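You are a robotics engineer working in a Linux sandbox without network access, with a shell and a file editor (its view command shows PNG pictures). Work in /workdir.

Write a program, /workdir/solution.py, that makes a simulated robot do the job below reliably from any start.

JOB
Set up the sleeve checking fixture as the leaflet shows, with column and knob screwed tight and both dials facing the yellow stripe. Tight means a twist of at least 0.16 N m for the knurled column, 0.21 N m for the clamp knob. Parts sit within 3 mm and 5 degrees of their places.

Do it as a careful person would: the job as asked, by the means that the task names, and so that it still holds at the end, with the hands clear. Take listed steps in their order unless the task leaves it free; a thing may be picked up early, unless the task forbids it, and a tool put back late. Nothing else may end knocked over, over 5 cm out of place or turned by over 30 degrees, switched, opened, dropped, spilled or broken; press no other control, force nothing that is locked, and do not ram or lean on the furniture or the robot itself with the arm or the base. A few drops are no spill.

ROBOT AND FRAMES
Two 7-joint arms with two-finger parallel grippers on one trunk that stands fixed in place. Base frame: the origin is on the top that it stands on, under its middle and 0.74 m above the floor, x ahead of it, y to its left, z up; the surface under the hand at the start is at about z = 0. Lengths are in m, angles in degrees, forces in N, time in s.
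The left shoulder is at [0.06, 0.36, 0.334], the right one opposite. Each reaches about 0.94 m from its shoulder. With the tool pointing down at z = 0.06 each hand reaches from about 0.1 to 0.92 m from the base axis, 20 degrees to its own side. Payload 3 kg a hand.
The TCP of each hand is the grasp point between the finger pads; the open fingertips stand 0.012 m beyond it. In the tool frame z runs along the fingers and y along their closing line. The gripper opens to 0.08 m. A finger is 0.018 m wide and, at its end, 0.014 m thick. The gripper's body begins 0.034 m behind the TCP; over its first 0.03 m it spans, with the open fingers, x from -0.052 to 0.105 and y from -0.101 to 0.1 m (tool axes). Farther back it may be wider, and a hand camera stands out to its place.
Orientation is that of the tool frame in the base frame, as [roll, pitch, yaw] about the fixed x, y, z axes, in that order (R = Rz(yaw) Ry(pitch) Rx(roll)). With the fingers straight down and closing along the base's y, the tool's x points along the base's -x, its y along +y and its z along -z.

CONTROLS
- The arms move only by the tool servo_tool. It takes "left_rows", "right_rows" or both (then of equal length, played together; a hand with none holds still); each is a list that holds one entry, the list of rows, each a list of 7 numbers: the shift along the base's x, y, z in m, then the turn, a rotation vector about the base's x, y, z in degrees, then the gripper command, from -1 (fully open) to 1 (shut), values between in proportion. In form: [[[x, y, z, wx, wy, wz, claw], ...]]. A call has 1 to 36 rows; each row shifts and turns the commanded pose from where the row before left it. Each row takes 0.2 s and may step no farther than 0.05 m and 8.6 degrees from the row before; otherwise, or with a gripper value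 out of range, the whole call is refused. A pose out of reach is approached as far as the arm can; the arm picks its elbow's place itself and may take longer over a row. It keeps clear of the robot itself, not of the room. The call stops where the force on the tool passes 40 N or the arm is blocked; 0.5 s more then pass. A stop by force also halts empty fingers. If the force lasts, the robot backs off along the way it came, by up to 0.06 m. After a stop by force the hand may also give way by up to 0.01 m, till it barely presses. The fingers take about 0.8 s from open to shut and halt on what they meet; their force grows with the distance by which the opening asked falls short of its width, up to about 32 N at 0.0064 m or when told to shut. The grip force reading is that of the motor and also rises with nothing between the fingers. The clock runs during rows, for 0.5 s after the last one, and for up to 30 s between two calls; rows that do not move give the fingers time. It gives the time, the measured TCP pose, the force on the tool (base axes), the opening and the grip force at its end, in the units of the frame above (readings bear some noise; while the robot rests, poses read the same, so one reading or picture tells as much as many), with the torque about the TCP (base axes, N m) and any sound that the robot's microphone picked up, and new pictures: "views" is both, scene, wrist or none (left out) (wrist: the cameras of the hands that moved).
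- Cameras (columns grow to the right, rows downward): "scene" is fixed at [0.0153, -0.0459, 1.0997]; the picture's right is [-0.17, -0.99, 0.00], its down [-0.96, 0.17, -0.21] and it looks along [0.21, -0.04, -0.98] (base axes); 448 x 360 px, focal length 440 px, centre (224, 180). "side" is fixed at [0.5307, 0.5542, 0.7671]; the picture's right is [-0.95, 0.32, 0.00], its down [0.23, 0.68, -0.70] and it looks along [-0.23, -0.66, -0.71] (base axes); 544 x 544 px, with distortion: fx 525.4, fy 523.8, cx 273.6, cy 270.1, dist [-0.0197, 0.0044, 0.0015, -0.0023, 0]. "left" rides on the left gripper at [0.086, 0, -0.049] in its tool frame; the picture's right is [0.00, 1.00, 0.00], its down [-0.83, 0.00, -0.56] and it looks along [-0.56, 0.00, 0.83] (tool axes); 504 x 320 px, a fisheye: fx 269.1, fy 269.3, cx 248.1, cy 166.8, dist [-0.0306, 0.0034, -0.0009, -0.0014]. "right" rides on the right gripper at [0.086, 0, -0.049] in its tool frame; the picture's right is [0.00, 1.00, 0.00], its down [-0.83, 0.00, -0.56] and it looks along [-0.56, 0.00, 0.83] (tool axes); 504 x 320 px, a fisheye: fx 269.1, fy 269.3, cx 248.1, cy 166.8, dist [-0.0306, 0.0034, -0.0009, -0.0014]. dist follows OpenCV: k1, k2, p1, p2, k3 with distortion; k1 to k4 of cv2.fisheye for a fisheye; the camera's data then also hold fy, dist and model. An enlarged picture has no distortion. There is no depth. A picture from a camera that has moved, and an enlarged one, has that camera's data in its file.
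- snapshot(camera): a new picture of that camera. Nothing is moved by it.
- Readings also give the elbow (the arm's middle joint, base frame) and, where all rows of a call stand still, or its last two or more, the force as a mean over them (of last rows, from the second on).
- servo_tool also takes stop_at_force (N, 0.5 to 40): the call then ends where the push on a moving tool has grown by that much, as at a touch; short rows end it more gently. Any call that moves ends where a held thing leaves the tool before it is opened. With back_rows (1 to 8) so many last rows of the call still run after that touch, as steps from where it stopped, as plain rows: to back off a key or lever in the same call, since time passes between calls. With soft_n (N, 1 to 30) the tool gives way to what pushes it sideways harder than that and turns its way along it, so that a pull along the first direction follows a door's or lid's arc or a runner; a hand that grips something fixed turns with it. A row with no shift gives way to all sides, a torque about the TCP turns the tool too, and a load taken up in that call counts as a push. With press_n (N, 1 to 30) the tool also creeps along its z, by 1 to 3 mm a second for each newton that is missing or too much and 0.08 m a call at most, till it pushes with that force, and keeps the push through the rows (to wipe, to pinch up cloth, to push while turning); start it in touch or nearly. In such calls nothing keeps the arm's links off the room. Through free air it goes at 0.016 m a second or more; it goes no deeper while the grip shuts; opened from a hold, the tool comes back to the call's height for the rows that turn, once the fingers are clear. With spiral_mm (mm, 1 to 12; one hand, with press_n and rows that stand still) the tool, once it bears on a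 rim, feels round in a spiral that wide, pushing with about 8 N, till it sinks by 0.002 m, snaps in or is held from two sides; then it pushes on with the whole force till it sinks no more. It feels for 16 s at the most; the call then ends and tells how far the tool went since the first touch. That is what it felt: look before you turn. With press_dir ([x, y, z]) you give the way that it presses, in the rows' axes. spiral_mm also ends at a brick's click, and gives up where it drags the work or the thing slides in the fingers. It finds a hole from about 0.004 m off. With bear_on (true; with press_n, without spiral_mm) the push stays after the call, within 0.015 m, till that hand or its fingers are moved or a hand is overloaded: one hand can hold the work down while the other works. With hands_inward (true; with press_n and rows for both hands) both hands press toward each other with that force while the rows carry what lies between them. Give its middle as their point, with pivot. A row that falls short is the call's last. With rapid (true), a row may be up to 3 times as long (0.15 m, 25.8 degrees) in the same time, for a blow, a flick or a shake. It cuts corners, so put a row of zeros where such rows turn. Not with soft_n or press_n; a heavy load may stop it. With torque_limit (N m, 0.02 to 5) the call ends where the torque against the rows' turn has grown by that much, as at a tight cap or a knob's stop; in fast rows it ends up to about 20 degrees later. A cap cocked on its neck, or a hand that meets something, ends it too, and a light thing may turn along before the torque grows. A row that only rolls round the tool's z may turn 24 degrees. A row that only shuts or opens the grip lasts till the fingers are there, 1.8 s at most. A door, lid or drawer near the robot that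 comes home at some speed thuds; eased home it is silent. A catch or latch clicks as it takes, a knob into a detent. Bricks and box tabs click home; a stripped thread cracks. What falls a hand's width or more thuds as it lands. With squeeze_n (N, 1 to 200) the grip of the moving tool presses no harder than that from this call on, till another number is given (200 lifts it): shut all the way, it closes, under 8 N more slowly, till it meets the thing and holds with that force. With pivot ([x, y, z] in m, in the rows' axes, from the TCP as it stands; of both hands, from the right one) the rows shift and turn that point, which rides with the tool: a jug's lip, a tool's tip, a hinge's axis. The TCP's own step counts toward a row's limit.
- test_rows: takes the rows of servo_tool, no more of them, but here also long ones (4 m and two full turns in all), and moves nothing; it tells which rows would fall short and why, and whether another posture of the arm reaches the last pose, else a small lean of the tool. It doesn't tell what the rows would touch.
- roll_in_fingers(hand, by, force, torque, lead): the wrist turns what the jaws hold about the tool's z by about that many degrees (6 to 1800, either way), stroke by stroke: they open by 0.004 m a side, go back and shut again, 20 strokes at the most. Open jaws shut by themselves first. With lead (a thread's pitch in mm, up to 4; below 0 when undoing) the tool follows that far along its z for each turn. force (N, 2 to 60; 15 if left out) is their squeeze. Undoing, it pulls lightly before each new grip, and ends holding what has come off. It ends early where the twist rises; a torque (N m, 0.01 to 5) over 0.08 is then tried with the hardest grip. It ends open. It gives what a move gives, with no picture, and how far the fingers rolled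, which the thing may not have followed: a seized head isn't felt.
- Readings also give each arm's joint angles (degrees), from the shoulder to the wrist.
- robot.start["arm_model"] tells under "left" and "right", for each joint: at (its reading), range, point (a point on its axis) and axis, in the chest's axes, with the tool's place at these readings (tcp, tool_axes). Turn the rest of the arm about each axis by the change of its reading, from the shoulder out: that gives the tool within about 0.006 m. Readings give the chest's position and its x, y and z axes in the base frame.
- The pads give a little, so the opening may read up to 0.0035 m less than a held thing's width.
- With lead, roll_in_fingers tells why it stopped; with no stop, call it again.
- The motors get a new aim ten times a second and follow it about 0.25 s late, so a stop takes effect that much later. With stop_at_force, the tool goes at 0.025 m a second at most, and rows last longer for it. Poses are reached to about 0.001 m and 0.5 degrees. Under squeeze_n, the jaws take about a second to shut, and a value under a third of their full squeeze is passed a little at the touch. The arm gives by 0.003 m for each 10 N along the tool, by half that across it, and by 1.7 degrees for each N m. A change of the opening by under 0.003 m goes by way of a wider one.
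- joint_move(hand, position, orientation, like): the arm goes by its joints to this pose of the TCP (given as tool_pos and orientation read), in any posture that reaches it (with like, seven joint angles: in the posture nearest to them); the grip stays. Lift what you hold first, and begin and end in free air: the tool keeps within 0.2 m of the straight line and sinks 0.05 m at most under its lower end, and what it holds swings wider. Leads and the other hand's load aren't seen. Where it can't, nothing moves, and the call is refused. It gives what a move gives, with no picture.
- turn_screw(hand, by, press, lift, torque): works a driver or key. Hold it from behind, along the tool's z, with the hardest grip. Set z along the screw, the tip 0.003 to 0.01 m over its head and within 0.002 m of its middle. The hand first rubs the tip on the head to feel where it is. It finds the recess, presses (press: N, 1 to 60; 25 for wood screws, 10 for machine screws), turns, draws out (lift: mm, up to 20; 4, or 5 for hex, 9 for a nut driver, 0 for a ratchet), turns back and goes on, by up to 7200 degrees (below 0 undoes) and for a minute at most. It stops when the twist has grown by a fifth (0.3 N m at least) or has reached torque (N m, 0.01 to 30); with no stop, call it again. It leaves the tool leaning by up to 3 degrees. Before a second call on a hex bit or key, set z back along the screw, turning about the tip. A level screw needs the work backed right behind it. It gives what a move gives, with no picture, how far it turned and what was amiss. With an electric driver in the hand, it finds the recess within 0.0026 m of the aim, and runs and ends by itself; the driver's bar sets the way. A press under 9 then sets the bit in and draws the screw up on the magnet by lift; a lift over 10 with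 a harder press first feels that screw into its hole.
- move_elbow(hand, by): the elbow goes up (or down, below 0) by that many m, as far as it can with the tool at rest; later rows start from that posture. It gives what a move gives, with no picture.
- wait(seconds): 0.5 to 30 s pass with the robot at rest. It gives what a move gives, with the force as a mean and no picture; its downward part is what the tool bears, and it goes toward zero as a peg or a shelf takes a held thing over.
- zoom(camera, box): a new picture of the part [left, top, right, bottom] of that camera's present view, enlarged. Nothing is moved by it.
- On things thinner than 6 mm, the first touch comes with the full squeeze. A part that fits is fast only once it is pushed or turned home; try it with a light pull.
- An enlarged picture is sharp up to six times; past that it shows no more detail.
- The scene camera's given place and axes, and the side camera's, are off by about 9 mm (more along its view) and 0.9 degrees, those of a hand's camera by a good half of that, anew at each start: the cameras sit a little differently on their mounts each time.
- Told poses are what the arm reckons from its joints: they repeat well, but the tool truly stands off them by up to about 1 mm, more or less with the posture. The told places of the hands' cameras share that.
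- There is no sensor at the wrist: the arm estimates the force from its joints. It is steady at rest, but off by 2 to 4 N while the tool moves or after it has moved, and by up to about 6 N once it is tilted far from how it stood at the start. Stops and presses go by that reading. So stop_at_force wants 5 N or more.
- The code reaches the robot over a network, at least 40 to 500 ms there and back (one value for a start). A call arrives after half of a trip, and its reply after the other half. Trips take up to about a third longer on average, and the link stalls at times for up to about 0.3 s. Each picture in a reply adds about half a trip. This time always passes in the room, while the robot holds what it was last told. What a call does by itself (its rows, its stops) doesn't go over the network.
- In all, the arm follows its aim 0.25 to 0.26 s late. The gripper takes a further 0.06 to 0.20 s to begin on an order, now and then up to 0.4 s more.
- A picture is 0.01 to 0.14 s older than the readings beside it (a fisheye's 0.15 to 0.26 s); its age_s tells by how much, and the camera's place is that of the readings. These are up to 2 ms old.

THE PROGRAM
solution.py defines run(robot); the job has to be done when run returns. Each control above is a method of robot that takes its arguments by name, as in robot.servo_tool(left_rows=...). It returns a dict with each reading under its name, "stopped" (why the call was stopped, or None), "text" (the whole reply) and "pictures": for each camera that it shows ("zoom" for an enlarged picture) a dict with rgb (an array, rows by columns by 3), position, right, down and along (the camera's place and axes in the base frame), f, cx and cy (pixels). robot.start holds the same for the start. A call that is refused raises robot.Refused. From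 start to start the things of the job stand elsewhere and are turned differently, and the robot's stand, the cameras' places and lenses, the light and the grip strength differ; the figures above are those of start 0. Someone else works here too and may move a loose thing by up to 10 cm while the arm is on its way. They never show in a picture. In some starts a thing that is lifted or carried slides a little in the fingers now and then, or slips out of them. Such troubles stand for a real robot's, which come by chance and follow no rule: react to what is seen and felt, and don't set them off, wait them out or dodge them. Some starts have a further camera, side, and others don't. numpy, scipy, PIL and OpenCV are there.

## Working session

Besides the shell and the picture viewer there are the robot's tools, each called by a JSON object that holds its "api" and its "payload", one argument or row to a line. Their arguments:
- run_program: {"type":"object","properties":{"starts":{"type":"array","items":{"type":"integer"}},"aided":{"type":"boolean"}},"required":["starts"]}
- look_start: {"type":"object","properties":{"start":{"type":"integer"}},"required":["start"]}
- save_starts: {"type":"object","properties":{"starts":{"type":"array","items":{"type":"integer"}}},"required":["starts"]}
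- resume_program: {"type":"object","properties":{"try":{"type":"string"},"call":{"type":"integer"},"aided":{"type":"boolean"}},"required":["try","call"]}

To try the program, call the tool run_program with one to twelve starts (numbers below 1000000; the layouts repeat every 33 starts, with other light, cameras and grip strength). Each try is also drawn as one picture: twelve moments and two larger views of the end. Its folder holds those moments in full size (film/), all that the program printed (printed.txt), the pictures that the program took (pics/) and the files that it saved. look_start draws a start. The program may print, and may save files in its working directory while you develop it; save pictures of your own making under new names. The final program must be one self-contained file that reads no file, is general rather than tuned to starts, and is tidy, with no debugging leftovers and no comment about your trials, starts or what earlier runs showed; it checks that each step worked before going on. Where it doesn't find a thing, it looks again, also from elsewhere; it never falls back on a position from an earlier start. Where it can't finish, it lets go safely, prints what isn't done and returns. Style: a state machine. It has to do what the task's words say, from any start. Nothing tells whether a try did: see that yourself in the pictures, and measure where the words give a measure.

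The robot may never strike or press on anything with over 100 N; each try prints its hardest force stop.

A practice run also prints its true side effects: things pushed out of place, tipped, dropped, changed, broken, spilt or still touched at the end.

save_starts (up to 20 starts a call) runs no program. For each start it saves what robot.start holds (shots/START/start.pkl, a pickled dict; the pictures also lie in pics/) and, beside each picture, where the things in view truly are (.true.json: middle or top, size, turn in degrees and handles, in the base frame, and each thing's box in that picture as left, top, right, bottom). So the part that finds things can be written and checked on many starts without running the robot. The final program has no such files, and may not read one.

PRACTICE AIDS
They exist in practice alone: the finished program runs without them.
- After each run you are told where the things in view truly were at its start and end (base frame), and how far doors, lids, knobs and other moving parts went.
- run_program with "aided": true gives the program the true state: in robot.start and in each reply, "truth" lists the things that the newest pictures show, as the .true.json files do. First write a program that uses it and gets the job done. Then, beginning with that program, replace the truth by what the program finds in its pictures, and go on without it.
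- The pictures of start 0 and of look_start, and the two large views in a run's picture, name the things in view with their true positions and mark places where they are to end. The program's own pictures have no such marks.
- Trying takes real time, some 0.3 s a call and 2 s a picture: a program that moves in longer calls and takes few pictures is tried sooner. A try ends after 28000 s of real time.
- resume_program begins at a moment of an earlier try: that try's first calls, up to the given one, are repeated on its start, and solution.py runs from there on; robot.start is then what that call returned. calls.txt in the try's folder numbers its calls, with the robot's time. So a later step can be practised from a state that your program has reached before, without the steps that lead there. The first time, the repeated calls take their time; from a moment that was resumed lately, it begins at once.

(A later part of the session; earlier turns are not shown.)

{"api": "run_program", "payload": {
  "starts": [14,28,9,17,34,35,36,38,41,43],
  "aided": true
}}

```text
start 14: the program ran to its end; ended at 1983 s after 1004 calls; force stops 0; side effects: none; picture: runs/034_start14/film.png
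truly, at the start (base frame, m): rest button middle [0.223, 0.312, 0.012], turned -47.0 degrees; rest button middle [0.19, 0.116, 0.012], turned 51.0 degrees; rest button middle [0.223, 0.1, 0.012], turned 7.0 degrees; centring spigot middle [0.087, 0.137, 0.017], turned 106.0 degrees; guide pillar middle [0.365, 0.383, 0.05], turned -90.0 degrees; master sleeve middle [0.246, -0.401, 0.015], turned -91.0 degrees; gauge bridge middle [0.137, -0.14, 0.015], turned 6.0 degrees; thick washer middle [0.453, -0.373, 0.004], turned 83.0 degrees; stem bush middle [0.442, 0.186, 0.01], turned -112.0 degrees; dial gauge middle [0.199, -0.064, 0.017], turned 42.0 degrees; stem bush middle [0.336, 0.468, 0.01], turned 38.0 degrees; dial gauge middle [0.188, -0.03, 0.024], turned 31.0 degrees; knurled column middle [0.234, 0.048, 0.045], turned -13.0 degrees; clamp knob middle [0.527, -0.223, 0.01], turned 24.0 degrees; fixture leaflet middle [0.614, 0.07, 0.133], turned -90.0 degrees; pin block middle [0.36, 0.333, 0.01], turned -90.0 degrees
truly, at the end (base frame, m): rest button middle [0.354, 0.046, 0.021], turned -1.0 degrees; rest button middle [0.354, 0.094, 0.021], turned 156.0 degrees; rest button middle [0.312, 0.07, 0.021], turned 82.0 degrees; centring spigot middle [0.34, 0.07, 0.026], turned 8.0 degrees; guide pillar middle [0.34, -0.006, 0.053], turned 105.0 degrees; master sleeve middle [0.34, 0.07, 0.048], turned -166.0 degrees; gauge bridge middle [0.34, 0.07, 0.086], turned -90.0 degrees; thick washer middle [0.34, 0.146, 0.096], turned -172.0 degrees; stem bush middle [0.34, 0.097, 0.091], turned 173.0 degrees; dial gauge middle [0.34, 0.043, 0.11], turned -90.0 degrees; stem bush middle [0.34, 0.043, 0.091], turned -127.0 degrees; dial gauge middle [0.34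, 0.096, 0.11], turned -90.0 degrees; knurled column middle [0.34, 0.146, 0.067], turned -162.0 degrees; clamp knob middle [0.34, 0.146, 0.11], turned -164.0 degrees
The fixture is set up.

start 28: the program ran to its end; ended at 2165 s after 1181 calls; force stops 0; side effects: none; picture: runs/034_start28/film.png
truly, at the start (base frame, m): rest button middle [0.218, 0.502, 0.012], turned 148.0 degrees; rest button middle [0.198, 0.186, 0.012], turned -43.0 degrees; rest button middle [0.112, 0.249, 0.012], turned -19.0 degrees; centring spigot middle [0.436, 0.068, 0.017], turned 104.0 degrees; guide pillar middle [0.351, 0.38, 0.05], turned -77.0 degrees; master sleeve middle [0.573, -0.221, 0.015], turned 178.0 degrees; gauge bridge middle [0.322, -0.183, 0.014], turned 81.0 degrees; thick washer middle [0.418, -0.348, 0.011], turned 129.0 degrees; stem bush middle [0.171, 0.382, 0.01], turned 19.0 degrees; dial gauge middle [0.18, -0.22, 0.009], turned -72.0 degrees; stem bush middle [0.44, 0.135, 0.01], turned -81.0 degrees; dial gauge middle [0.472, 0.001, 0.009], turned 86.0 degrees; knurled column middle [0.255, -0.398, 0.045], turned -108.0 degrees; clamp knob middle [0.147, -0.138, 0.01], turned 119.0 degrees; fixture leaflet middle [0.615, 0.07, 0.133], turned -90.0 degrees; gauge parts board middle [0.345, -0.225, 0.024], turned -90.0 degrees
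truly, at the end (base frame, m): rest button middle [0.354, 0.046, 0.021], turned 123.0 degrees; rest button middle [0.312, 0.07, 0.021], turned -57.0 degrees; rest button middle [0.354, 0.095, 0.021], turned 100.0 degrees; centring spigot middle [0.34, 0.07, 0.026], turned -1.0 degrees; guide pillar middle [0.34, -0.006, 0.053], turned -144.0 degrees; master sleeve middle [0.34, 0.07, 0.048], turned -107.0 degrees; gauge bridge middle [0.34, 0.07, 0.086], turned 90.0 degrees; thick washer middle [0.34, 0.146, 0.096], turned 48.0 degrees; stem bush middle [0.34, 0.096, 0.091], turned -83.0 degrees; dial gauge middle [0.339, 0.044, 0.11], turned -90.0 degrees; stem bush middle [0.34, 0.044, 0.091], turned 23.0 degrees; dial gauge middle [0.34, 0.096, 0.11], turned -90.0 degrees; knurled column middle [0.34, 0.146, 0.067], turned 119.0 degrees; clamp knob middle [0.34, 0.146, 0.11], turned 32.0 degrees
The fixture is set up.

start 9: the program ran to its end; ended at 3081 s after 1447 calls; force stops 2, the hardest at 40 N; side effects: none; picture: runs/034_start9/film.png
truly, at the start (base frame, m): rest button middle [0.232, 0.162, 0.012], turned 115.0 degrees; rest button middle [0.287, 0.529, 0.012], turned -122.0 degrees; rest button middle [0.428, 0.361, 0.017], turned 53.0 degrees; centring spigot middle [0.227, 0.111, 0.019], turned -102.0 degrees; guide pillar middle [0.367, 0.376, 0.05], turned -94.0 degrees; master sleeve middle [0.455, -0.386, 0.015], turned -62.0 degrees; gauge bridge middle [0.216, -0.108, 0.006], turned -118.0 degrees; thick washer middle [0.246, -0.007, 0.004], turned 36.0 degrees; stem bush middle [0.201, 0.357, 0.01], turned -45.0 degrees; dial gauge middle [0.594, -0.271, 0.009], turned 162.0 degrees; stem bush middle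 [0.526, 0.467, 0.01], turned -168.0 degrees; dial gauge middle [0.486, -0.096, 0.017], turned 39.0 degrees; knurled column middle [0.21, -0.242, 0.045], turned -47.0 degrees; clamp knob middle [0.296, -0.335, 0.018], turned 27.0 degrees; fixture leaflet middle [0.615, 0.076, 0.133], turned -91.0 degrees; gauge parts board middle [0.367, -0.22, 0.024], turned -89.0 degrees
truly, at the end (base frame, m): rest button middle [0.312, 0.07, 0.021], turned 99.0 degrees; rest button middle [0.354, 0.094, 0.021], turned -7.0 degrees; rest button middle [0.354, 0.045, 0.021], turned 69.0 degrees; centring spigot middle [0.34, 0.07, 0.026], turned -173.0 degrees; guide pillar middle [0.34, -0.006, 0.053], turned 41.0 degrees; master sleeve middle [0.34, 0.07, 0.048], turned 103.0 degrees; gauge bridge middle [0.339, 0.07, 0.086], turned -90.0 degrees; thick washer middle [0.341, 0.146, 0.096], turned -115.0 degrees; stem bush middle [0.339, 0.096, 0.091], turned 30.0 degrees; dial gauge middle [0.339, 0.096, 0.11], turned -90.0 degrees; stem bush middle [0.339, 0.044, 0.091], turned -5.0 degrees; dial gauge middle [0.34, 0.044, 0.11], turned -90.0 degrees; knurled column middle [0.34, 0.146, 0.067], turned 180.0 degrees; clamp knob middle [0.34, 0.146, 0.11], turned 49.0 degrees
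The fixture is set up.

start 17: the program ran to its end; ended at 2145 s after 1159 calls; force stops 2, the hardest at 40 N; side effects: none; picture: runs/034_start17/film.png
truly, at the start (base frame, m): rest button middle [0.136, -0.028, 0.012], turned 111.0 degrees; rest button middle [0.461, 0.057, 0.007], turned 94.0 degrees; rest button middle [0.557, 0.182, 0.012], turned -110.0 degrees; centring spigot middle [0.48, 0.182, 0.017], turned 175.0 degrees; guide pillar middle [0.345, 0.2, 0.05], turned -90.0 degrees; master sleeve middle [0.084, -0.474, 0.015], turned 129.0 degrees; gauge bridge middle [0.228, -0.324, 0.014], turned -168.0 degrees; thick washer middle [0.193, -0.201, 0.004], turned 21.0 degrees; stem bush middle [0.222, -0.058, 0.01], turned 11.0 degrees; dial gauge middle [0.353, -0.265, 0.014], turned 94.0 degrees; stem bush middle [0.148, 0.116, 0.01], turned 77.0 degrees; dial gauge middle [0.526, -0.396, 0.009], turned 33.0 degrees; knurled column middle [0.412, -0.596, 0.013], turned -1.0 degrees; clamp knob middle [0.424, -0.319, 0.018], turned 162.0 degrees; fixture leaflet middle [0.604, -0.1, 0.133], turned -90.0 degrees; pin block middle [0.34, 0.15, 0.01], turned -90.0 degrees
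truly, at the end (base frame, m): rest button middle [0.354, -0.106, 0.021], turned 78.0 degrees; rest button middle [0.354, -0.154, 0.021], turned 146.0 degrees; rest button middle [0.312, -0.13, 0.021], turned 95.0 degrees; centring spigot middle [0.34, -0.13, 0.026], turned 38.0 degrees; guide pillar middle [0.34, -0.206, 0.053], turned 120.0 degrees; master sleeve middle [0.339, -0.13, 0.048], turned -85.0 degrees; gauge bridge middle [0.34, -0.13, 0.086], turned -90.0 degrees; thick washer middle [0.34, -0.053, 0.096], turned 51.0 degrees; stem bush middle [0.34, -0.157, 0.091], turned -1.0 degrees; dial gauge middle [0.34, -0.157, 0.11], turned -90.0 degrees; stem bush middle [0.34, -0.104, 0.091], turned -146.0 degrees; dial gauge middle [0.34, -0.104, 0.11], turned -90.0 degrees; knurled column middle [0.34, -0.054, 0.067], turned 114.0 degrees; clamp knob middle [0.34, -0.054, 0.11], turned -142.0 degrees; gauge parts board middle [0.345, -0.425, 0.024], turned -90.0 degrees
The fixture is set up.

start 34: the program ran to its end; ended at 1765 s after 947 calls; force stops 0; side effects: none; picture: runs/034_start34/film.png
truly, at the start (base frame, m): rest button middle [0.42, 0.285, 0.012], turned 46.0 degrees; rest button middle [0.154, 0.292, 0.012], turned -2.0 degrees; rest button middle [0.187, 0.289, 0.012], turned -146.0 degrees; centring spigot middle [0.215, 0.167, 0.017], turned -84.0 degrees; guide pillar middle [0.345, 0.5, 0.05], turned -90.0 degrees; master sleeve middle [0.137, 0.113, 0.015], turned -20.0 degrees; gauge bridge middle [0.135, -0.161, 0.018], turned 156.0 degrees; thick washer middle [0.104, -0.132, 0.004], turned 2.0 degrees; stem bush middle [0.229, 0.463, 0.009], turned -71.0 degrees; dial gauge middle [0.533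, -0.088, 0.009], turned -24.0 degrees; stem bush middle [0.609, 0.435, 0.01], turned 141.0 degrees; dial gauge middle [0.256, -0.141, 0.017], turned -51.0 degrees; knurled column middle [0.294, -0.063, 0.053], turned -18.0 degrees; clamp knob middle [0.45, 0.011, 0.01], turned -18.0 degrees; fixture leaflet middle [0.614, 0.17, 0.133], turned -90.0 degrees; pin block middle [0.34, 0.45, 0.01], turned -90.0 degrees
truly, at the end (base frame, m): rest button middle [0.312, 0.17, 0.021], turned 46.0 degrees; rest button middle [0.354, 0.146, 0.021], turned -1.0 degrees; rest button middle [0.354, 0.194, 0.021], turned -41.0 degrees; centring spigot middle [0.34, 0.17, 0.026], turned 6.0 degrees; guide pillar middle [0.34, 0.094, 0.053], turned -166.0 degrees; master sleeve middle [0.34, 0.17, 0.048], turned 130.0 degrees; gauge bridge middle [0.34, 0.17, 0.086], turned 90.0 degrees; thick washer middle [0.341, 0.246, 0.096], turned -14.0 degrees; stem bush middle [0.34, 0.144, 0.091], turned -73.0 degrees; dial gauge middle [0.34, 0.197, 0.11], turned -90.0 degrees; stem bush middle [0.34, 0.197, 0.091], turned -19.0 degrees; dial gauge middle [0.34, 0.144, 0.11], turned -90.0 degrees; knurled column middle [0.34, 0.246, 0.067], turned -30.0 degrees; clamp knob middle [0.34, 0.246, 0.11], turned 66.0 degrees; pin block middle [0.34, 0.45, 0.01], turned -90.0 degrees
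The fixture is set up.

start 35: the program ran to its end; ended at 1869 s after 841 calls; force stops 0; side effects: none; picture: runs/034_start35/film.png
truly, at the start (base frame, m): rest button middle [0.393, -0.067, 0.012], turned -140.0 degrees; rest button middle [0.409, 0.113, 0.012], turned 86.0 degrees; rest button middle [0.39, 0.009, 0.012], turned -66.0 degrees; centring spigot middle [0.17, -0.057, 0.017], turned -118.0 degrees; guide pillar middle [0.247, 0.209, 0.05], turned -89.0 degrees; master sleeve middle [0.035, -0.2, 0.015], turned 174.0 degrees; gauge bridge middle [0.193, -0.519, 0.014], turned 154.0 degrees; thick washer middle [0.5, -0.313, 0.004], turned -14.0 degrees; stem bush middle [0.075, 0.053, 0.01], turned 162.0 degrees; dial gauge middle [0.241, -0.298, 0.024], turned -19.0 degrees; stem bush middle [0.423, 0.327, 0.01], turned -120.0 degrees; dial gauge middle [0.229, -0.266, 0.009], turned -48.0 degrees; knurled column middle [0.099, -0.034, 0.045], turned 147.0 degrees; clamp knob middle [0.404, -0.225, 0.01], turned 120.0 degrees; fixture leaflet middle [0.553, -0.055, 0.133], turned -93.0 degrees; gauge parts board middle [0.319, -0.408, 0.024], turned -89.0 degrees
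truly, at the end (base frame, m): rest button middle [0.262, -0.08, 0.021], turned 9.0 degrees; rest button middle [0.304, -0.104, 0.021], turned -138.0 degrees; rest button middle [0.304, -0.056, 0.021], turned 23.0 degrees; centring spigot middle [0.29, -0.08, 0.026], turned 32.0 degrees; guide pillar middle [0.29, -0.156, 0.053], turned 62.0 degrees; master sleeve middle [0.29, -0.08, 0.048], turned 24.0 degrees; gauge bridge middle [0.29, -0.08, 0.086], turned -90.0 degrees; thick washer middle [0.29, -0.004, 0.096], turned 149.0 degrees; stem bush middle [0.29, -0.054, 0.091], turned -166.0 degrees; dial gauge middle [0.29, -0.054, 0.11], turned -90.0 degrees; stem bush middle [0.29, -0.106, 0.091], turned -30.0 degrees; dial gauge middle [0.29, -0.106, 0.11], turned -90.0 degrees; knurled column middle [0.29, -0.004, 0.067], turned -167.0 degrees; clamp knob middle [0.29, -0.004, 0.11], turned 136.0 degrees; gauge parts board middle [0.319, -0.408, 0.024], turned -89.0 degrees
The fixture is set up.

start 36: the program ran to its end; ended at 2284 s after 1029 calls; force stops 0; side effects: none; picture: runs/034_start36/film.png
truly, at the start (base frame, m): rest button middle [0.214, 0.207, 0.012], turned 50.0 degrees; rest button middle [0.217, 0.149, 0.012], turned 19.0 degrees; rest button middle [0.189, 0.325, 0.012], turned -129.0 degrees; centring spigot middle [0.174, 0.537, 0.017], turned 11.0 degrees; guide pillar middle [0.384, 0.509, 0.05], turned -95.0 degrees; master sleeve middle [0.395, -0.338, 0.015], turned 40.0 degrees; gauge bridge middle [0.272, -0.284, 0.012], turned -68.0 degrees; thick washer middle [0.051, -0.074, 0.004], turned 67.0 degrees; stem bush middle [0.171, 0.249, 0.01], turned 35.0 degrees; dial gauge middle [0.233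, 0.098, 0.009], turned -133.0 degrees; stem bush middle [0.23, 0.47, 0.01], turned 137.0 degrees; dial gauge middle [0.29, 0.056, 0.027], turned 29.0 degrees; knurled column middle [0.468, 0.121, 0.045], turned -153.0 degrees; clamp knob middle [0.577, -0.098, 0.01], turned -9.0 degrees; fixture leaflet middle [0.607, 0.193, 0.133], turned -92.0 degrees; pin block middle [0.375, 0.46, 0.01], turned -95.0 degrees
truly, at the end (base frame, m): rest button middle [0.312, 0.17, 0.021], turned 136.0 degrees; rest button middle [0.354, 0.146, 0.021], turned 141.0 degrees; rest button middle [0.354, 0.195, 0.021], turned -67.0 degrees; centring spigot middle [0.34, 0.17, 0.026], turned -109.0 degrees; guide pillar middle [0.34, 0.094, 0.053], turned -170.0 degrees; master sleeve middle [0.34, 0.171, 0.048], turned -149.0 degrees; gauge bridge middle [0.34, 0.17, 0.086], turned 90.0 degrees; thick washer middle [0.34, 0.246, 0.096], turned 81.0 degrees; stem bush middle [0.34, 0.196, 0.091], turned -6.0 degrees; dial gauge middle [0.339, 0.144, 0.11], turned -90.0 degrees; stem bush middle [0.34, 0.143, 0.091], turned 65.0 degrees; dial gauge middle [0.34, 0.196, 0.11], turned -90.0 degrees; knurled column middle [0.34, 0.246, 0.067], turned -2.0 degrees; clamp knob middle [0.34, 0.246, 0.11], turned 13.0 degrees; pin block middle [0.375, 0.46, 0.01], turned -95.0 degrees
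The fixture is set up.

start 38: the program ran to its end; ended at 1833 s after 998 calls; force stops 0; side effects: none; picture: runs/034_start38/film.png
truly, at the start (base frame, m): rest button middle [0.179, 0.507, 0.012], turned 66.0 degrees; rest button middle [0.191, 0.401, 0.012], turned -70.0 degrees; rest button middle [0.497, 0.576, 0.012], turned 139.0 degrees; centring spigot middle [0.467, 0.392, 0.017], turned 118.0 degrees; guide pillar middle [0.345, 0.5, 0.05], turned -90.0 degrees; master sleeve middle [0.22, 0.065, 0.015], turned -143.0 degrees; gauge bridge middle [0.269, -0.311, 0.011], turned 111.0 degrees; thick washer middle [0.426, -0.288, 0.01], turned -173.0 degrees; stem bush middle [0.385, 0.287, 0.016], turned 131.0 degrees; dial gauge middle [0.233, -0.132, 0.017], turned -167.0 degrees; stem bush middle [0.392, 0.635, 0.01], turned 52.0 degrees; dial gauge middle [0.152, -0.186, 0.009], turned -84.0 degrees; knurled column middle [0.22, 0.196, 0.045], turned 9.0 degrees; clamp knob middle [0.462, 0.099, 0.01], turned 4.0 degrees; pin block middle [0.34, 0.45, 0.01], turned -90.0 degrees; fixture leaflet middle [0.613, 0.198, 0.133], turned -90.0 degrees
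truly, at the end (base frame, m): rest button middle [0.354, 0.194, 0.021], turned -9.0 degrees; rest button middle [0.312, 0.17, 0.021], turned -100.0 degrees; rest button middle [0.354, 0.146, 0.021], turned -86.0 degrees; centring spigot middle [0.34, 0.17, 0.026], turned 127.0 degrees; guide pillar middle [0.34, 0.094, 0.053], turned -165.0 degrees; master sleeve middle [0.34, 0.17, 0.048], turned 96.0 degrees; gauge bridge middle [0.34, 0.17, 0.086], turned -90.0 degrees; thick washer middle [0.34, 0.246, 0.096], turned 16.0 degrees; stem bush middle [0.34, 0.196, 0.091], turned 141.0 degrees; dial gauge middle [0.34, 0.196, 0.11], turned -90.0 degrees; stem bush middle [0.34, 0.144, 0.091], turned -8.0 degrees; dial gauge middle [0.34, 0.143, 0.11], turned -90.0 degrees; knurled column middle [0.34, 0.246, 0.067], turned 13.0 degrees; clamp knob middle [0.34, 0.246, 0.11], turned 65.0 degrees; pin block middle [0.34, 0.45, 0.01], turned -90.0 degrees
The fixture is set up.

start 41: the program ran to its end; ended at 2158 s after 1165 calls; force stops 0; side effects: none; picture: runs/034_start41/film.png
truly, at the start (base frame, m): rest button middle [0.362, 0.181, 0.012], turned -87.0 degrees; rest button middle [0.462, 0.042, 0.012], turned -26.0 degrees; rest button middle [0.42, 0.045, 0.012], turned -20.0 degrees; centring spigot middle [0.265, 0.409, 0.019], turned 67.0 degrees; guide pillar middle [0.388, 0.358, 0.05], turned -87.0 degrees; master sleeve middle [0.372, -0.12, 0.019], turned 59.0 degrees; gauge bridge middle [0.218, -0.106, 0.009], turned 166.0 degrees; thick washer middle [0.157, -0.281, 0.004], turned -130.0 degrees; stem bush middle [0.105, 0.063, 0.01], turned 31.0 degrees; dial gauge middle [0.269, -0.361, 0.017], turned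 -23.0 degrees; stem bush middle [0.459, 0.113, 0.01], turned -146.0 degrees; dial gauge middle [0.474, -0.106, 0.009], turned 125.0 degrees; knurled column middle [0.511, -0.329, 0.045], turned -75.0 degrees; clamp knob middle [0.136, -0.171, 0.01], turned 73.0 degrees; fixture leaflet middle [0.616, -0.006, 0.133], turned -89.0 degrees; gauge parts board middle [0.345, -0.275, 0.024], turned -90.0 degrees
truly, at the end (base frame, m): rest button middle [0.354, -0.004, 0.021], turned 31.0 degrees; rest button middle [0.354, 0.044, 0.021], turned -131.0 degrees; rest button middle [0.312, 0.02, 0.021], turned -140.0 degrees; centring spigot middle [0.34, 0.02, 0.026], turned 82.0 degrees; guide pillar middle [0.34, -0.056, 0.053], turned -102.0 degrees; master sleeve middle [0.34, 0.02, 0.048], turned 51.0 degrees; gauge bridge middle [0.34, 0.02, 0.086], turned -90.0 degrees; thick washer middle [0.34, 0.096, 0.096], turned -80.0 degrees; stem bush middle [0.339, -0.006, 0.091], turned 47.0 degrees; dial gauge middle [0.339, -0.006, 0.11], turned -90.0 degrees; stem bush middle [0.34, 0.047, 0.091], turned 156.0 degrees; dial gauge middle [0.34, 0.047, 0.11], turned -90.0 degrees; knurled column middle [0.34, 0.096, 0.067], turned -30.0 degrees; clamp knob middle [0.34, 0.096, 0.11], turned -147.0 degrees
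The fixture is set up.

start 43: the program ran to its end; ended at 1889 s after 852 calls; force stops 0; side effects: none; picture: runs/034_start43/film.png
truly, at the start (base frame, m): rest button middle [0.542, 0.307, 0.012], turned -92.0 degrees; rest button middle [0.485, 0.328, 0.012], turned 44.0 degrees; rest button middle [0.304, -0.156, 0.018], turned 136.0 degrees; centring spigot middle [0.308, 0.377, 0.019], turned 180.0 degrees; guide pillar middle [0.345, 0.3, 0.05], turned -90.0 degrees; master sleeve middle [0.454, -0.179, 0.019], turned 82.0 degrees; gauge bridge middle [0.267, -0.495, 0.006], turned 164.0 degrees; thick washer middle [0.418, -0.437, 0.012], turned 91.0 degrees; stem bush middle [0.447, 0.123, 0.01], turned 126.0 degrees; dial gauge middle [0.44, -0.059, 0.009], turned -155.0 degrees; stem bush middle [0.097, 0.157, 0.01], turned 66.0 degrees; dial gauge middle [0.239, -0.374, 0.029], turned -25.0 degrees; knurled column middle [0.188, -0.056, 0.045], turned -102.0 degrees; clamp knob middle [0.53, -0.329, 0.01], turned 135.0 degrees; fixture leaflet middle [0.607, -0.011, 0.133], turned -91.0 degrees; gauge parts board middle [0.345, -0.325, 0.024], turned -90.0 degrees
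truly, at the end (base frame, m): rest button middle [0.354, -0.054, 0.021], turned 115.0 degrees; rest button middle [0.354, -0.006, 0.021], turned -136.0 degrees; rest button middle [0.312, -0.03, 0.021], turned 15.0 degrees; centring spigot middle [0.34, -0.03, 0.026], turned 157.0 degrees; guide pillar middle [0.34, -0.106, 0.053], turned 45.0 degrees; master sleeve middle [0.34, -0.03, 0.048], turned -71.0 degrees; gauge bridge middle [0.34, -0.03, 0.086], turned -90.0 degrees; thick washer middle [0.34, 0.046, 0.096], turned -105.0 degrees; stem bush middle [0.34, -0.003, 0.091], turned -129.0 degrees; dial gauge middle [0.34, -0.057, 0.11], turned -90.0 degrees; stem bush middle [0.34, -0.057, 0.091], turned 127.0 degrees; dial gauge middle [0.34, -0.003, 0.11], turned -90.0 degrees; knurled column middle [0.34, 0.046, 0.067], turned 124.0 degrees; clamp knob middle [0.34, 0.046, 0.11], turned -120.0 degrees
The fixture is set up.
```

```bash
cd /workdir && cp -r src bak/src_0530 && for d in runs/034_*; do echo "== $d"; grep -h "tighten\|    roll" $d/log.txt | sed -e 's/np.float64//g' | cut -c1-260; done | head -120
```

```text
== runs/034_start14
    roll 4.2 1.8 None 720.0
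    roll -1.1 0.3 None 720.0
    tighten [-0.01, 0.01, -0.05] [0.14, 0.06, 0.04, 0.05, -0.03, -0.17, -0.06, 0.07, 0.06, 0.05, 0.22, 0.08, 0.34, 0.32, 0.19, 0.09, 0.04, -0.05, 0.06, -0.02, -0.12, -0.08, 0.12, 0.2, 0.3] 0.4
    roll 5.8 1.8 None 720.0
    roll 2.3 0.4 None 720.0
    roll -1.9 0.2 None 720.0
    tighten [-0.08, -0.1, -0.07] [-0.08, -0.09, -0.08, -0.01, -0.05, 0.02, 0.15, 0.25, 0.27, 0.2, 0.08, 0.42] 26.8
== runs/034_start17
    roll 3.8 1.8 None 720.0
    roll 0.6 0.1 None 720.0
    tighten [0.02, 0.01, 0.0] [0.18, 0.25, 0.24, 0.28, 0.27, 0.32] 0.6
    roll 6.3 1.3 None 720.0
    roll 1.0 1.0 None 720.0
    roll -2.2 0.9 None 720.0
    tighten [-0.2, -0.19, -0.04] [-0.05, -0.04, -0.01, 0.1, 0.17, 0.19, 0.23] 0.7
== runs/034_start28
    roll 4.6 1.1 None 720.0
    roll 1.1 0.3 None 720.0
    tighten [0.08, 0.09, 0.06] [0.16, 0.32, 0.24, 0.37, 0.37, 0.28, 0.36] 3.2
    roll 6.7 1.0 None 720.0
    roll 4.2 0.3 None 720.0
    roll 0.8 0.7 None 720.0
    tighten [0.1, 0.08, -0.04] [0.22, 0.2, 0.26, 0.31, 0.25, 0.27, 0.37, 0.31, 0.39, 0.39, 0.35, 0.33, 0.32, 0.34, 0.27, 0.31, 0.37, 0.32, 0.32, 0.32, 0.26, 0.39, 0.3, 0.29, 0.38] 3.0
== runs/034_start34
    roll 4.9 0.9 None 720.0
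    roll 0.3 0.1 the twist at the wrist rose to the torque asked for 686.0
    tighten [-0.07, -0.07, -0.12] [0.01, -0.07, -0.07, -0.14, -0.15, -0.07, -0.1, 0.01, -0.06, -0.06, 0.15, 0.2, 0.24, 0.12, 0.26] 1.5
    roll 6.1 3.3 None 720.0
    roll 2.9 1.2 None 720.0
    roll 0.5 0.9 None 720.0
    tighten [-0.2, -0.18, -0.11] [-0.03, -0.03, 0.08, 0.06, 0.08, 0.16, 0.09, 0.21, 0.14] 3.9
== runs/034_start35
    roll 6.0 1.0 None 720.0
    roll 2.7 0.6 the twist at the wrist rose to the torque asked for 683.0
    tighten [-0.14, -0.13, -0.16] [0.05, 0.15, 0.11, 0.09, 0.11] 1.0
    roll 6.0 1.1 None 720.0
    roll 3.5 0.5 None 720.0
    roll 0.9 0.4 None 720.0
    tighten [0.06, 0.07, -0.09] [0.16, 0.2, 0.21, 0.2, 0.24, 0.22, 0.32, 0.32, 0.33, 0.32, 0.39, 0.33, 0.33, 0.28, 0.22, 0.18, 0.24, 0.35, 0.22, 0.26, 0.16, 0.13, 0.17, -0.01, 0.12] 0.9
== runs/034_start36
    roll 2.0 0.9 None 720.0
    roll 0.9 0.3 None 720.0
    tighten [-0.14, 0.03, -0.02] [0.03, -0.01, 0.12, 0.06, 0.02, 0.0, 0.12, 0.04, -0.04, -0.07, 0.03, -0.11, 0.08, -0.18, 0.05, -0.1, -0.03, 0.14, 0.05, -0.03, -0.07, 0.06, -0.06, 0.11, 0.13] 2.2
    roll 2.5 0.1 None 360.0
    tighten [0.07, 0.12, 0.11] [0.17, 0.15, 0.39, 0.48, 0.77] 1.1
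    roll 5.3 0.9 None 720.0
    roll 1.8 0.6 None 720.0
    roll -0.4 0.4 None 720.0
    tighten [0.06, 0.08, 0.11] [0.13, 0.23, 0.28, 0.2, 0.22, 0.26, 0.28, 0.43, 0.34, 0.42, 0.36, 0.48] 3.1
== runs/034_start38
    roll 2.8 0.6 None 720.0
    roll -0.5 0.2 None 720.0
    tighten [-0.05, -0.04, -0.01] [-0.13, -0.09, -0.1, -0.08, -0.07, -0.1, -0.02, -0.02, 0.04, 0.04, 0.04, -0.04, 0.02, -0.04, 0.01, 0.04, 0.01, 0.06, -0.05, -0.03, -0.07, -0.05, -0.03, -0.01, 0.05] 2.6
    roll -0.6 0.2 the twist at the wrist rose to the torque asked for 11.0
    tighten [-0.11, -0.13, 0.0] [0.13, 0.27, 0.31] 0.1
    roll 4.9 0.9 None 720.0
    roll 2.4 0.6 None 720.0
    roll -2.4 0.8 None 720.0
    tighten [-0.03, -0.04, 0.04] [0.09, 0.17, 0.26, 0.22, 0.26, 0.26, 0.19, 0.16, 0.15, 0.29, 0.2, 0.19, 0.28, 0.46] 34.5
== runs/034_start41
    roll 4.9 1.0 None 720.0
    roll 0.8 0.4 the twist at the wrist rose to the torque asked for 686.0
    tighten [-0.07, -0.09, 0.13] [-0.06, -0.13, -0.03, -0.11, -0.2, -0.07, -0.02, 0.06, 0.14, 0.03, -0.03, 0.04, 0.08, 0.1, 0.11, 0.35, 0.16, 0.27, 0.37] 1.6
    roll 5.0 1.1 None 720.0
    roll 1.2 0.9 None 720.0
    roll -1.9 0.4 None 720.0
    tighten [0.08, 0.11, 0.08] [0.15, 0.16, 0.18, 0.25, 0.32, 0.31, 0.48, 0.41, 0.45, 0.53] 2.1
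== runs/034_start43
    roll 4.4 1.8 None 720.0
    roll 3.1 0.4 None 720.0
    tighten [0.0, 0.04, 0.17] [0.29, 0.37, 0.32] 0.1
    roll 5.8 1.2 None 720.0
    roll 3.5 0.9 None 720.0
    roll 0.4 0.6 None 720.0
    tighten [-0.08, -0.08, -0.1] [-0.12, 0.02, -0.01, -0.1, 0.09, 0.03, 0.05, 0.0, 0.12, 0.05, 0.11, -0.18, 0.01, 0.04, 0.03, 0.03, 0.02, -0.04, 0.15, 0.19, 0.16, 0.01, 0.31, 0.17, 0.3] 1.5
== runs/034_start9
    roll 2.0 1.8 None 720.0
    roll 4.2 0.5 the force on the tool passed its limit at 40 N (the readings are from after the stop); the commanded pose is now the measured one 452.0
    tighten [0.06, 0.04, 0.1] [0.02, 0.05, 0.1, -0.03, 0.02, 0.03, 0.11, 0.17, 0.05, 0.1, -0.01, 0.05, 0.13, 0.13, 0.09, 0.09, 0.1, 0.27, 0.11, 0.19, 0.12, 0.01, 0.15, 0.06, 0.13] 0.2
    roll 6.6 0.4 None 360.0
    tighten [0.09, 0.05, 0.01] [0.16, 0.16, 0.15, 0.31, 0.3, 0.28, 0.34, 0.28, 0.26, 0.23, 0.24, 0.3, 0.31, 0.21, 0.32, 0.34] 0.0
    roll 5.8 0.7 None 720.0
    roll 2.3 0.2 None 720.0
    roll -0.6 0.5 None 720.0
    tighten [0.23, 0.22, 0.2] [0.37, 0.27, 0.35, 0.35, 0.3, 0.44, 0.48, 0.51, 0.61, 0.44, 0.37, 0.32, 0.37, 0.4, 0.5, 0.47, 0.48, 0.65, 0.57] 0.8
```

```bash
cd /workdir && for d in runs/034_*; do echo "== $d $(grep END $d/log.txt) $(grep -h '^REVIEW' $d/log.txt)"; grep -h "!!\|missed\|  exc \|      stop" $d/log.txt | grep -v "spiral\|roll_in" | cut -c1-250; done
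```

```text
== runs/034_start14 END 1393 REVIEW dial t=1964 real=1384 cpu=232
      exc left servo_tool the bush slipped out of the fingers
   !! TAKE the bush slipped out of the fingers
      stop 1463.1 servo_tool {'sum': [0.0, 0.0, 45.0, 0.0, 0.0, 0.0], 'n': 3, 'claw': 1.0} stopped in row 1 (left hand): the held thing left the tool; the commanded pose is now the measured one
      exc left joint_move it found no way there; nothing moved
      exc left servo_tool the dial slipped out of the fingers
   !! TAKE the dial slipped out of the fingers
== runs/034_start17 END 1388 REVIEW dial t=2126 real=1379 cpu=225
      exc left servo_tool the button slipped out of the fingers
   !! TAKE the button slipped out of the fingers
      exc left servo_tool the button slipped out of the fingers
   !! TAKE the button slipped out of the fingers
   !! CARRY the button has shifted too far in the fingers
      exc left servo_tool the bush slipped out of the fingers
   !! TAKE the bush slipped out of the fingers
      stop 699.1 servo_tool {'sum': [0.0, 0.0, 45.0, 0.0, 0.0, 0.0], 'n': 3, 'claw': 1.0} stopped in row 2 (left hand): the held thing left the tool; the commanded pose is now the measured one
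      exc right servo_tool the column slipped out of the fingers
   !! TAKE the column slipped out of the fingers
      stop 950.3 servo_tool {'sum': [0.0, 0.0, 45.0, 0.0, 0.0, 0.0], 'n': 3, 'claw': 1.0} stopped in row 2 (right hand): the held thing left the tool; the commanded pose is now the measured one
   !! CARRY the sleeve has shifted too far in the fingers
      stop 1340.5 servo_tool {'sum': [0.0, 0.0, 117.1, 0.0, 0.0, 0.0], 'n': 6, 'claw': 1.0} stopped in row 3 (left hand): the force on the tool passed its limit at 40 N (the readings are from after the stop); the commanded pose is now the measured on
   !! CARRY the bridge has shifted too far in the fingers
      exc right joint_move it found no way there; nothing moved
      exc right joint_move it found no way there; nothing moved
== runs/034_start28 END 1474 REVIEW dial t=2148 real=1466 cpu=248
      exc left servo_tool the button slipped out of the fingers
   !! TAKE the button slipped out of the fingers
      exc left joint_move it found no way there; nothing moved
      exc left joint_move it found no way there; nothing moved
   !! INSERT the knob does not go in
      exc right servo_tool the bush slipped out of the fingers
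   !! TAKE the bush slipped out of the fingers
      exc right joint_move it found no way there; nothing moved
   !! CARRY the dial has shifted too far in the fingers
      exc right joint_move it found no way there; nothing moved
    missed [-0.8 -0.4 -0.3]
== runs/034_start34 END 1190 REVIEW dial t=1747 real=1181 cpu=184
    missed [ 0.6 -0.3 -3.9]
   !! TAKE the left arm does not reach there
== runs/034_start35 END 1219 REVIEW dial t=1846 real=1208 cpu=164
== runs/034_start36 END 1316 REVIEW dial t=2258 real=1307 cpu=193
      exc left servo_tool the sleeve slipped out of the fingers
   !! TAKE the sleeve slipped out of the fingers
    missed [-0.8  0.1 -0.7]
    missed [-0.2 -0.2 -0.7]
== runs/034_start38 END 1230 REVIEW dial t=1814 real=1221 cpu=177
      exc left joint_move it found no way there; nothing moved
      exc left joint_move it found no way there; nothing moved
   !! SET_DOWN the left hand was held up: None
   !! SET_DOWN the left hand was held up: None
   !! CARRY the dial has shifted too far in the fingers
      exc left joint_move it found no way there; nothing moved
== runs/034_start41 END 1368 REVIEW dial t=2139 real=1360 cpu=228
== runs/034_start43 END 1196 REVIEW dial t=1866 real=1186 cpu=177
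== runs/034_start9 END 1663 REVIEW dial t=3058 real=1652 cpu=254
      stop 1902.4 servo_tool {'sum': [0.2, -1.3, -5.5, 0.4, 0.5, -0.0], 'n': 2, 'claw': 1.0} stopped in row 2 (left hand): the force on the tool passed its limit at 40 N (the readings are from after the stop); the commanded pose is now the measured o
      exc right joint_move it found no way there; nothing moved
```

```bash
cd /workdir && ls runs | tail -22; for d in runs/032_* runs/033_*; do echo "== $d"; ls $d; wc -l $d/*.txt; done; cat exp.py | head -70
```

```text
029_start4
030_start0
031_start0
031_start12
031_start14
031_start17
031_start28
031_start4
031_start7
031_start9
032_start4
033_start4
034_start14
034_start17
034_start28
034_start34
034_start35
034_start36
034_start38
034_start41
034_start43
034_start9
== runs/032_start4
calls.txt
film
film.png
pics
printed.txt
solution.py
  513 runs/032_start4/calls.txt
   12 runs/032_start4/printed.txt
  525 total
== runs/033_start4
calls.txt
film
film.png
pics
printed.txt
solution.py
  549 runs/033_start4/calls.txt
   15 runs/033_start4/printed.txt
  564 total
def run(robot):
    import pickle,re
    c=Cell(robot); c.rise(); res=[]
    rnd=np.random.default_rng(0)
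    h=c.hands[1]
    for foot,angles,name in (((0.06,0.36),(-110,-20),'other'),((0.06,-0.36),(-100,100),'own'),((-0.01,0),(-90,60),'pole')):
      for rep in range(9):
        a=rnd.uniform(*angles); d=heading(a)
        for _ in range(60):
            R=turn(Z,rnd.uniform(0,360))@turn(Y,rnd.choice([0,0,20,35,-20,-35,-50,50]))@TOOL_DOWN
            P=np.r_[foot,0]+d*(0.31 if name!='pole' else 0.25)
            T=pose(P+0.22*Z,R); T2=pose(P-0.1*d+0.03*Z,R)
            q,cost=stances(h,[T2[None],pose(P+0.03*Z,R)[None],T[None]],[])
            if np.isfinite(cost[0]) and h.room(q,c.obstacles(h)+[CLUTTER])[0]>0.02: break
        else: continue
        try: c.travel(h,q[0])
        except Setback as e: continue
        for z in (0.02,0.06):
          for dd in (0,25,-25):
            d2=heading(a+dd)
            rows=[[0,0,z-0.22,0,0,0,0.25]]+[[*(-0.006*d2),0,0,0,0.25][:2]+[0,0,0,0,0.25]]*35
            r=robot.test_rows(right_rows=[rows]); m=re.search(r"\(row (\d+): (.*?);",r['text'])
            if m: res.append((name,shifted(h.tool,Z*(z-0.22)-0.006*d2*(int(m[1])-1.5)),int(m[1]),m[2],h.posture))
    pickle.dump(res,open('res.pkl','wb'))
```

```bash
cd /workdir && for d in runs/032_* runs/033_*; do echo "== $d"; tail -40 $d/solution.py; cut -c1-900 $d/printed.txt; done
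```

```text
== runs/032_start4
import numpy as np
H='right'
def run(robot):
    global H
    s=robot.start
    H='left' if s['left_tool_pos'][2]<s['right_tool_pos'][2] else 'right'
    def play(rows,**k): return robot.servo_tool(**{H+'_rows':[rows]},**k)
    def yaw():
        r=robot.snapshot(camera=H); t=r['truth'] if isinstance(r['truth'],list) else r['truth']['things']
        return [(x['yaw'],x['centre'][2]) for x in t if x['name'] in('knurled column','clamp knob') and x['centre'][2]>0.06]
    op=float(1-2*s[H+'_finger_gap']/0.08)
    def tz(r): return r[H+'_wrist_torque'][2]
    def twist(limit,deg=60,step=2):
        r=play([[0,0,0,0,0,0,1]],squeeze_n=200); t0=tz(robot.wait(seconds=0.5)); y0=r[H+'_orientation'][2]
        r=play([[0,0,0,0,0,-step,1]]*int(deg/step),torque_limit=limit); a=tz(r); w=[tz(robot.wait(seconds=0.5)) for _ in range(2)]
        turned=(y0-r[H+'_orientation'][2])%360; g=r[H+'_gripper_force']
        o=play([[0,0,0,0,0,0,op]]); t1=[tz(robot.wait(seconds=0.5)) for _ in range(2)]
        print(limit,'turned %.1f'%turned,'before',t0,'end',a,w,'open',t1,'grip',g,'q7',r[H+'_joint angles'][6],(r['stopped'] or '')[-70:],r.get('sound'),yaw())
        if turned>20: play([[0,0,0,0,0,turned/6,op]]*6)
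        return r['stopped']
    play([[0,0,0,0,0,20,op]]*4)
    print(H,yaw())
    for k in range(16):
        if twist(0.2,100,4): break
    for limit in (0.2,0.26,0.26,0.32,0.4,0.5,0.65,0.8,1.0,1.3): twist(limit,36,1)
right [(-3.0, 0.067)]
0.2 turned 0.5 before 0.07 end 0.13 [0.13, 0.13] open [0.13, 0.12] grip 23.2 q7 -35.2 e grew by the amount asked; the commanded pose is now the measured one None [(-7.0, 0.067)]
0.2 turned 0.5 before 0.12 end 0.09 [0.1, 0.1] open [0.09, 0.1] grip 23.9 q7 -34.7 e grew by the amount asked; the commanded pose is now the measured one None [(-7.0, 0.067)]
0.26 turned 0.7 before 0.11 end -0.03 [-0.06, -0.05] open [0.1, 0.09] grip 24.3 q7 -34.4 e grew by the amount asked; the commanded pose is now the measured one None [(-8.0, 0.067)]
0.26 turned 0.6 before 0.09 end 0.01 [-0.01, 0.01] open [0.11, 0.11] grip 23.6 q7 -33.9 e grew by the amount asked; the commanded pose is now the measured one None [(-8.0, 0.067)]
0.32 turned 1.4 before 0.07 end -0.02 [-0.03, -0.02] open [0.06, 0.07] grip 24.1 q7 -32.8 e grew by the amount asked; the commanded pose is now the measured one None [(-9.0, 0.067)]
0.4 turned 35.7 before 0.06 end 0.23 [0.21, 0.21] open [0.02, 0.03] grip 24.0 q7 0.2  None [(-11.0, 0.067)]
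0.5 turned 35.6 before 0.01 end 0.31 [0.29, 0.29] open [0.1, 0.11] grip 23.8 q7 0.6  None [(-11.0, 0.067)]
0.65 turned 35.6 before 0.13 end 0.31 [0.32, 0.31] open [0.13, 0.13] grip 24.5 q7 1.0  None [(-11.0, 0.067)]
0.8 turned 35.3 before 0.03 end 0.25 [0.24, 0.22] open [0.07, 0.07] grip 24.3 q7 1.3  None [(-11.0, 0.067)]
1.0 turned 35.6 before 0.01 end 0.22 [0.21, 0.22] open [0.09, 0.07] grip 23.8 q7 2.1  None [(-11.0, 0.067)]
1.3 turned 35.6 before 0.06 end 0.22 [0.21, 0.21] open [0.05, 0.05] grip 23.5 q7 2.6  None [(-11.0, 0.067)]
== runs/033_start4
import numpy as np
H='right'
def run(robot):
    global H
    s=robot.start
    H='left' if s['left_tool_pos'][2]<s['right_tool_pos'][2] else 'right'
    def play(rows,**k): return robot.servo_tool(**{H+'_rows':[rows]},**k)
    def yaw():
        r=robot.snapshot(camera=H); t=r['truth'] if isinstance(r['truth'],list) else r['truth']['things']
        return max([(x['centre'][2],x['yaw']) for x in t if x['name'] in('knurled column','clamp knob') and x['centre'][2]>0.06])[1]
    op=float(1-2*s[H+'_finger_gap']/0.08)
    def tz(r): return r[H+'_wrist_torque'][2]
    r=play([[0,0,0,0,0,20,op]]*4)
    print(H,yaw(),tz(r))
    r=play([[0,0,0,0,0,0,1]],squeeze_n=200); y0=r[H+'_orientation'][2]; print('closed',yaw(),tz(r),r[H+'_gripper_force'])
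    out=[]
    for k in range(36):
        r=play([[0,0,0,0,0,-1,1]]); out.append('%.1f:%.2f/%d/%.1f'%((y0-r[H+'_orientation'][2]+180)%360-180,tz(r),yaw(),r[H+'_finger_gap']*1e3))
    print(' '.join(out))
    print([tz(robot.wait(seconds=1)) for _ in range(5)])
    for k in range(4):
        r=play([[0,0,0,0,0,0,op]]); a=(tz(r),yaw()); play([[0,0,0,0,0,6,op]]); r=play([[0,0,0,0,0,0,1]]); print('open',a,'closed',tz(r),yaw())
    out=[]
    for k in range(14):
        r=play([[0,0,0,0,0,1,1]]); out.append('%.2f/%d'%(tz(r),yaw()))
    print('undo',' '.join(out))
    play([[0,0,0,0,0,5,1]]*16)
    for lim in (0.06,0.08,0.1,0.12,0.15,0.2):
        r=play([[0,0,0,0,0,-1,1]]*10,torque_limit=lim); print(lim,bool(r['stopped']),tz(r),yaw())
    play([[0,0,0,0,0,0,op]])
right -3.0 0.09
closed -3.0 0.06 23.2
0.5:0.34/-4/25.5 1.6:0.32/-5/25.5 2.6:0.32/-6/25.5 3.6:0.32/-7/25.5 4.4:0.33/-8/25.5 5.5:0.34/-9/25.5 6.5:0.36/-10/25.5 7.6:0.34/-11/25.5 8.4:0.36/-11/25.5 9.5:0.33/-11/25.5 10.6:0.26/-11/25.5 11.7:0.26/-11/25.5 12.3:0.27/-11/25.5 13.6:0.23/-11/25.5 14.7:0.23/-11/25.8 15.5:0.23/-11/25.5 16.7:0.22/-11/25.5 17.6:0.24/-11/25.5 18.5:0.26/-11/25.5 19.6:0.26/-11/25.5 20.6:0.18/-11/25.5 21.8:0.18/-11/25.5 22.7:0.15/-11/25.5 23.6:0.16/-11/25.2 24.6:0.25/-11/25.2 25.5:0.30/-11/25.2 26.6:0.37/-11/25.2 27.4:0.39/-11/25.2 28.3:0.36/-11/25.5 29.3:0.34/-11/25.5 30.3:0.34/-11/25.5 31.4:0.34/-11/25.5 32.6:0.36/-11/25.5 33.6:0.35/-11/25.5 34.3:0.31/-11/25.5 35.6:0.30/-11/25.5
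[0.31, 0.26, 0.27, 0.25, 0.28]
open (0.07, -11.0) closed 0.01 -11.0
open (0.04, -11.0) closed 0.06 -11.0
open (0.04, -11.0) closed 0.09 -11.0
open (0.07, -11.0) closed 0.11 -11.0
undo -0.07/-11 -0.04/-11 -0.05/-11 0.01/-11 0.03/-11 0.07/-11 0.04/-11 -0.01/-11 -0.03/-11 -0.09/-11 -0.12/-11 -0.14/-10 -0.13/-9 -0.15/-8
0.06 True 0.1 72.0
0.08 False 0.13 62.0
0.1 False 0.09 52.0
0.12 True 0.16 45.0
0.15 False 0.07 35.0
0.2 False 0.03 25.0
```

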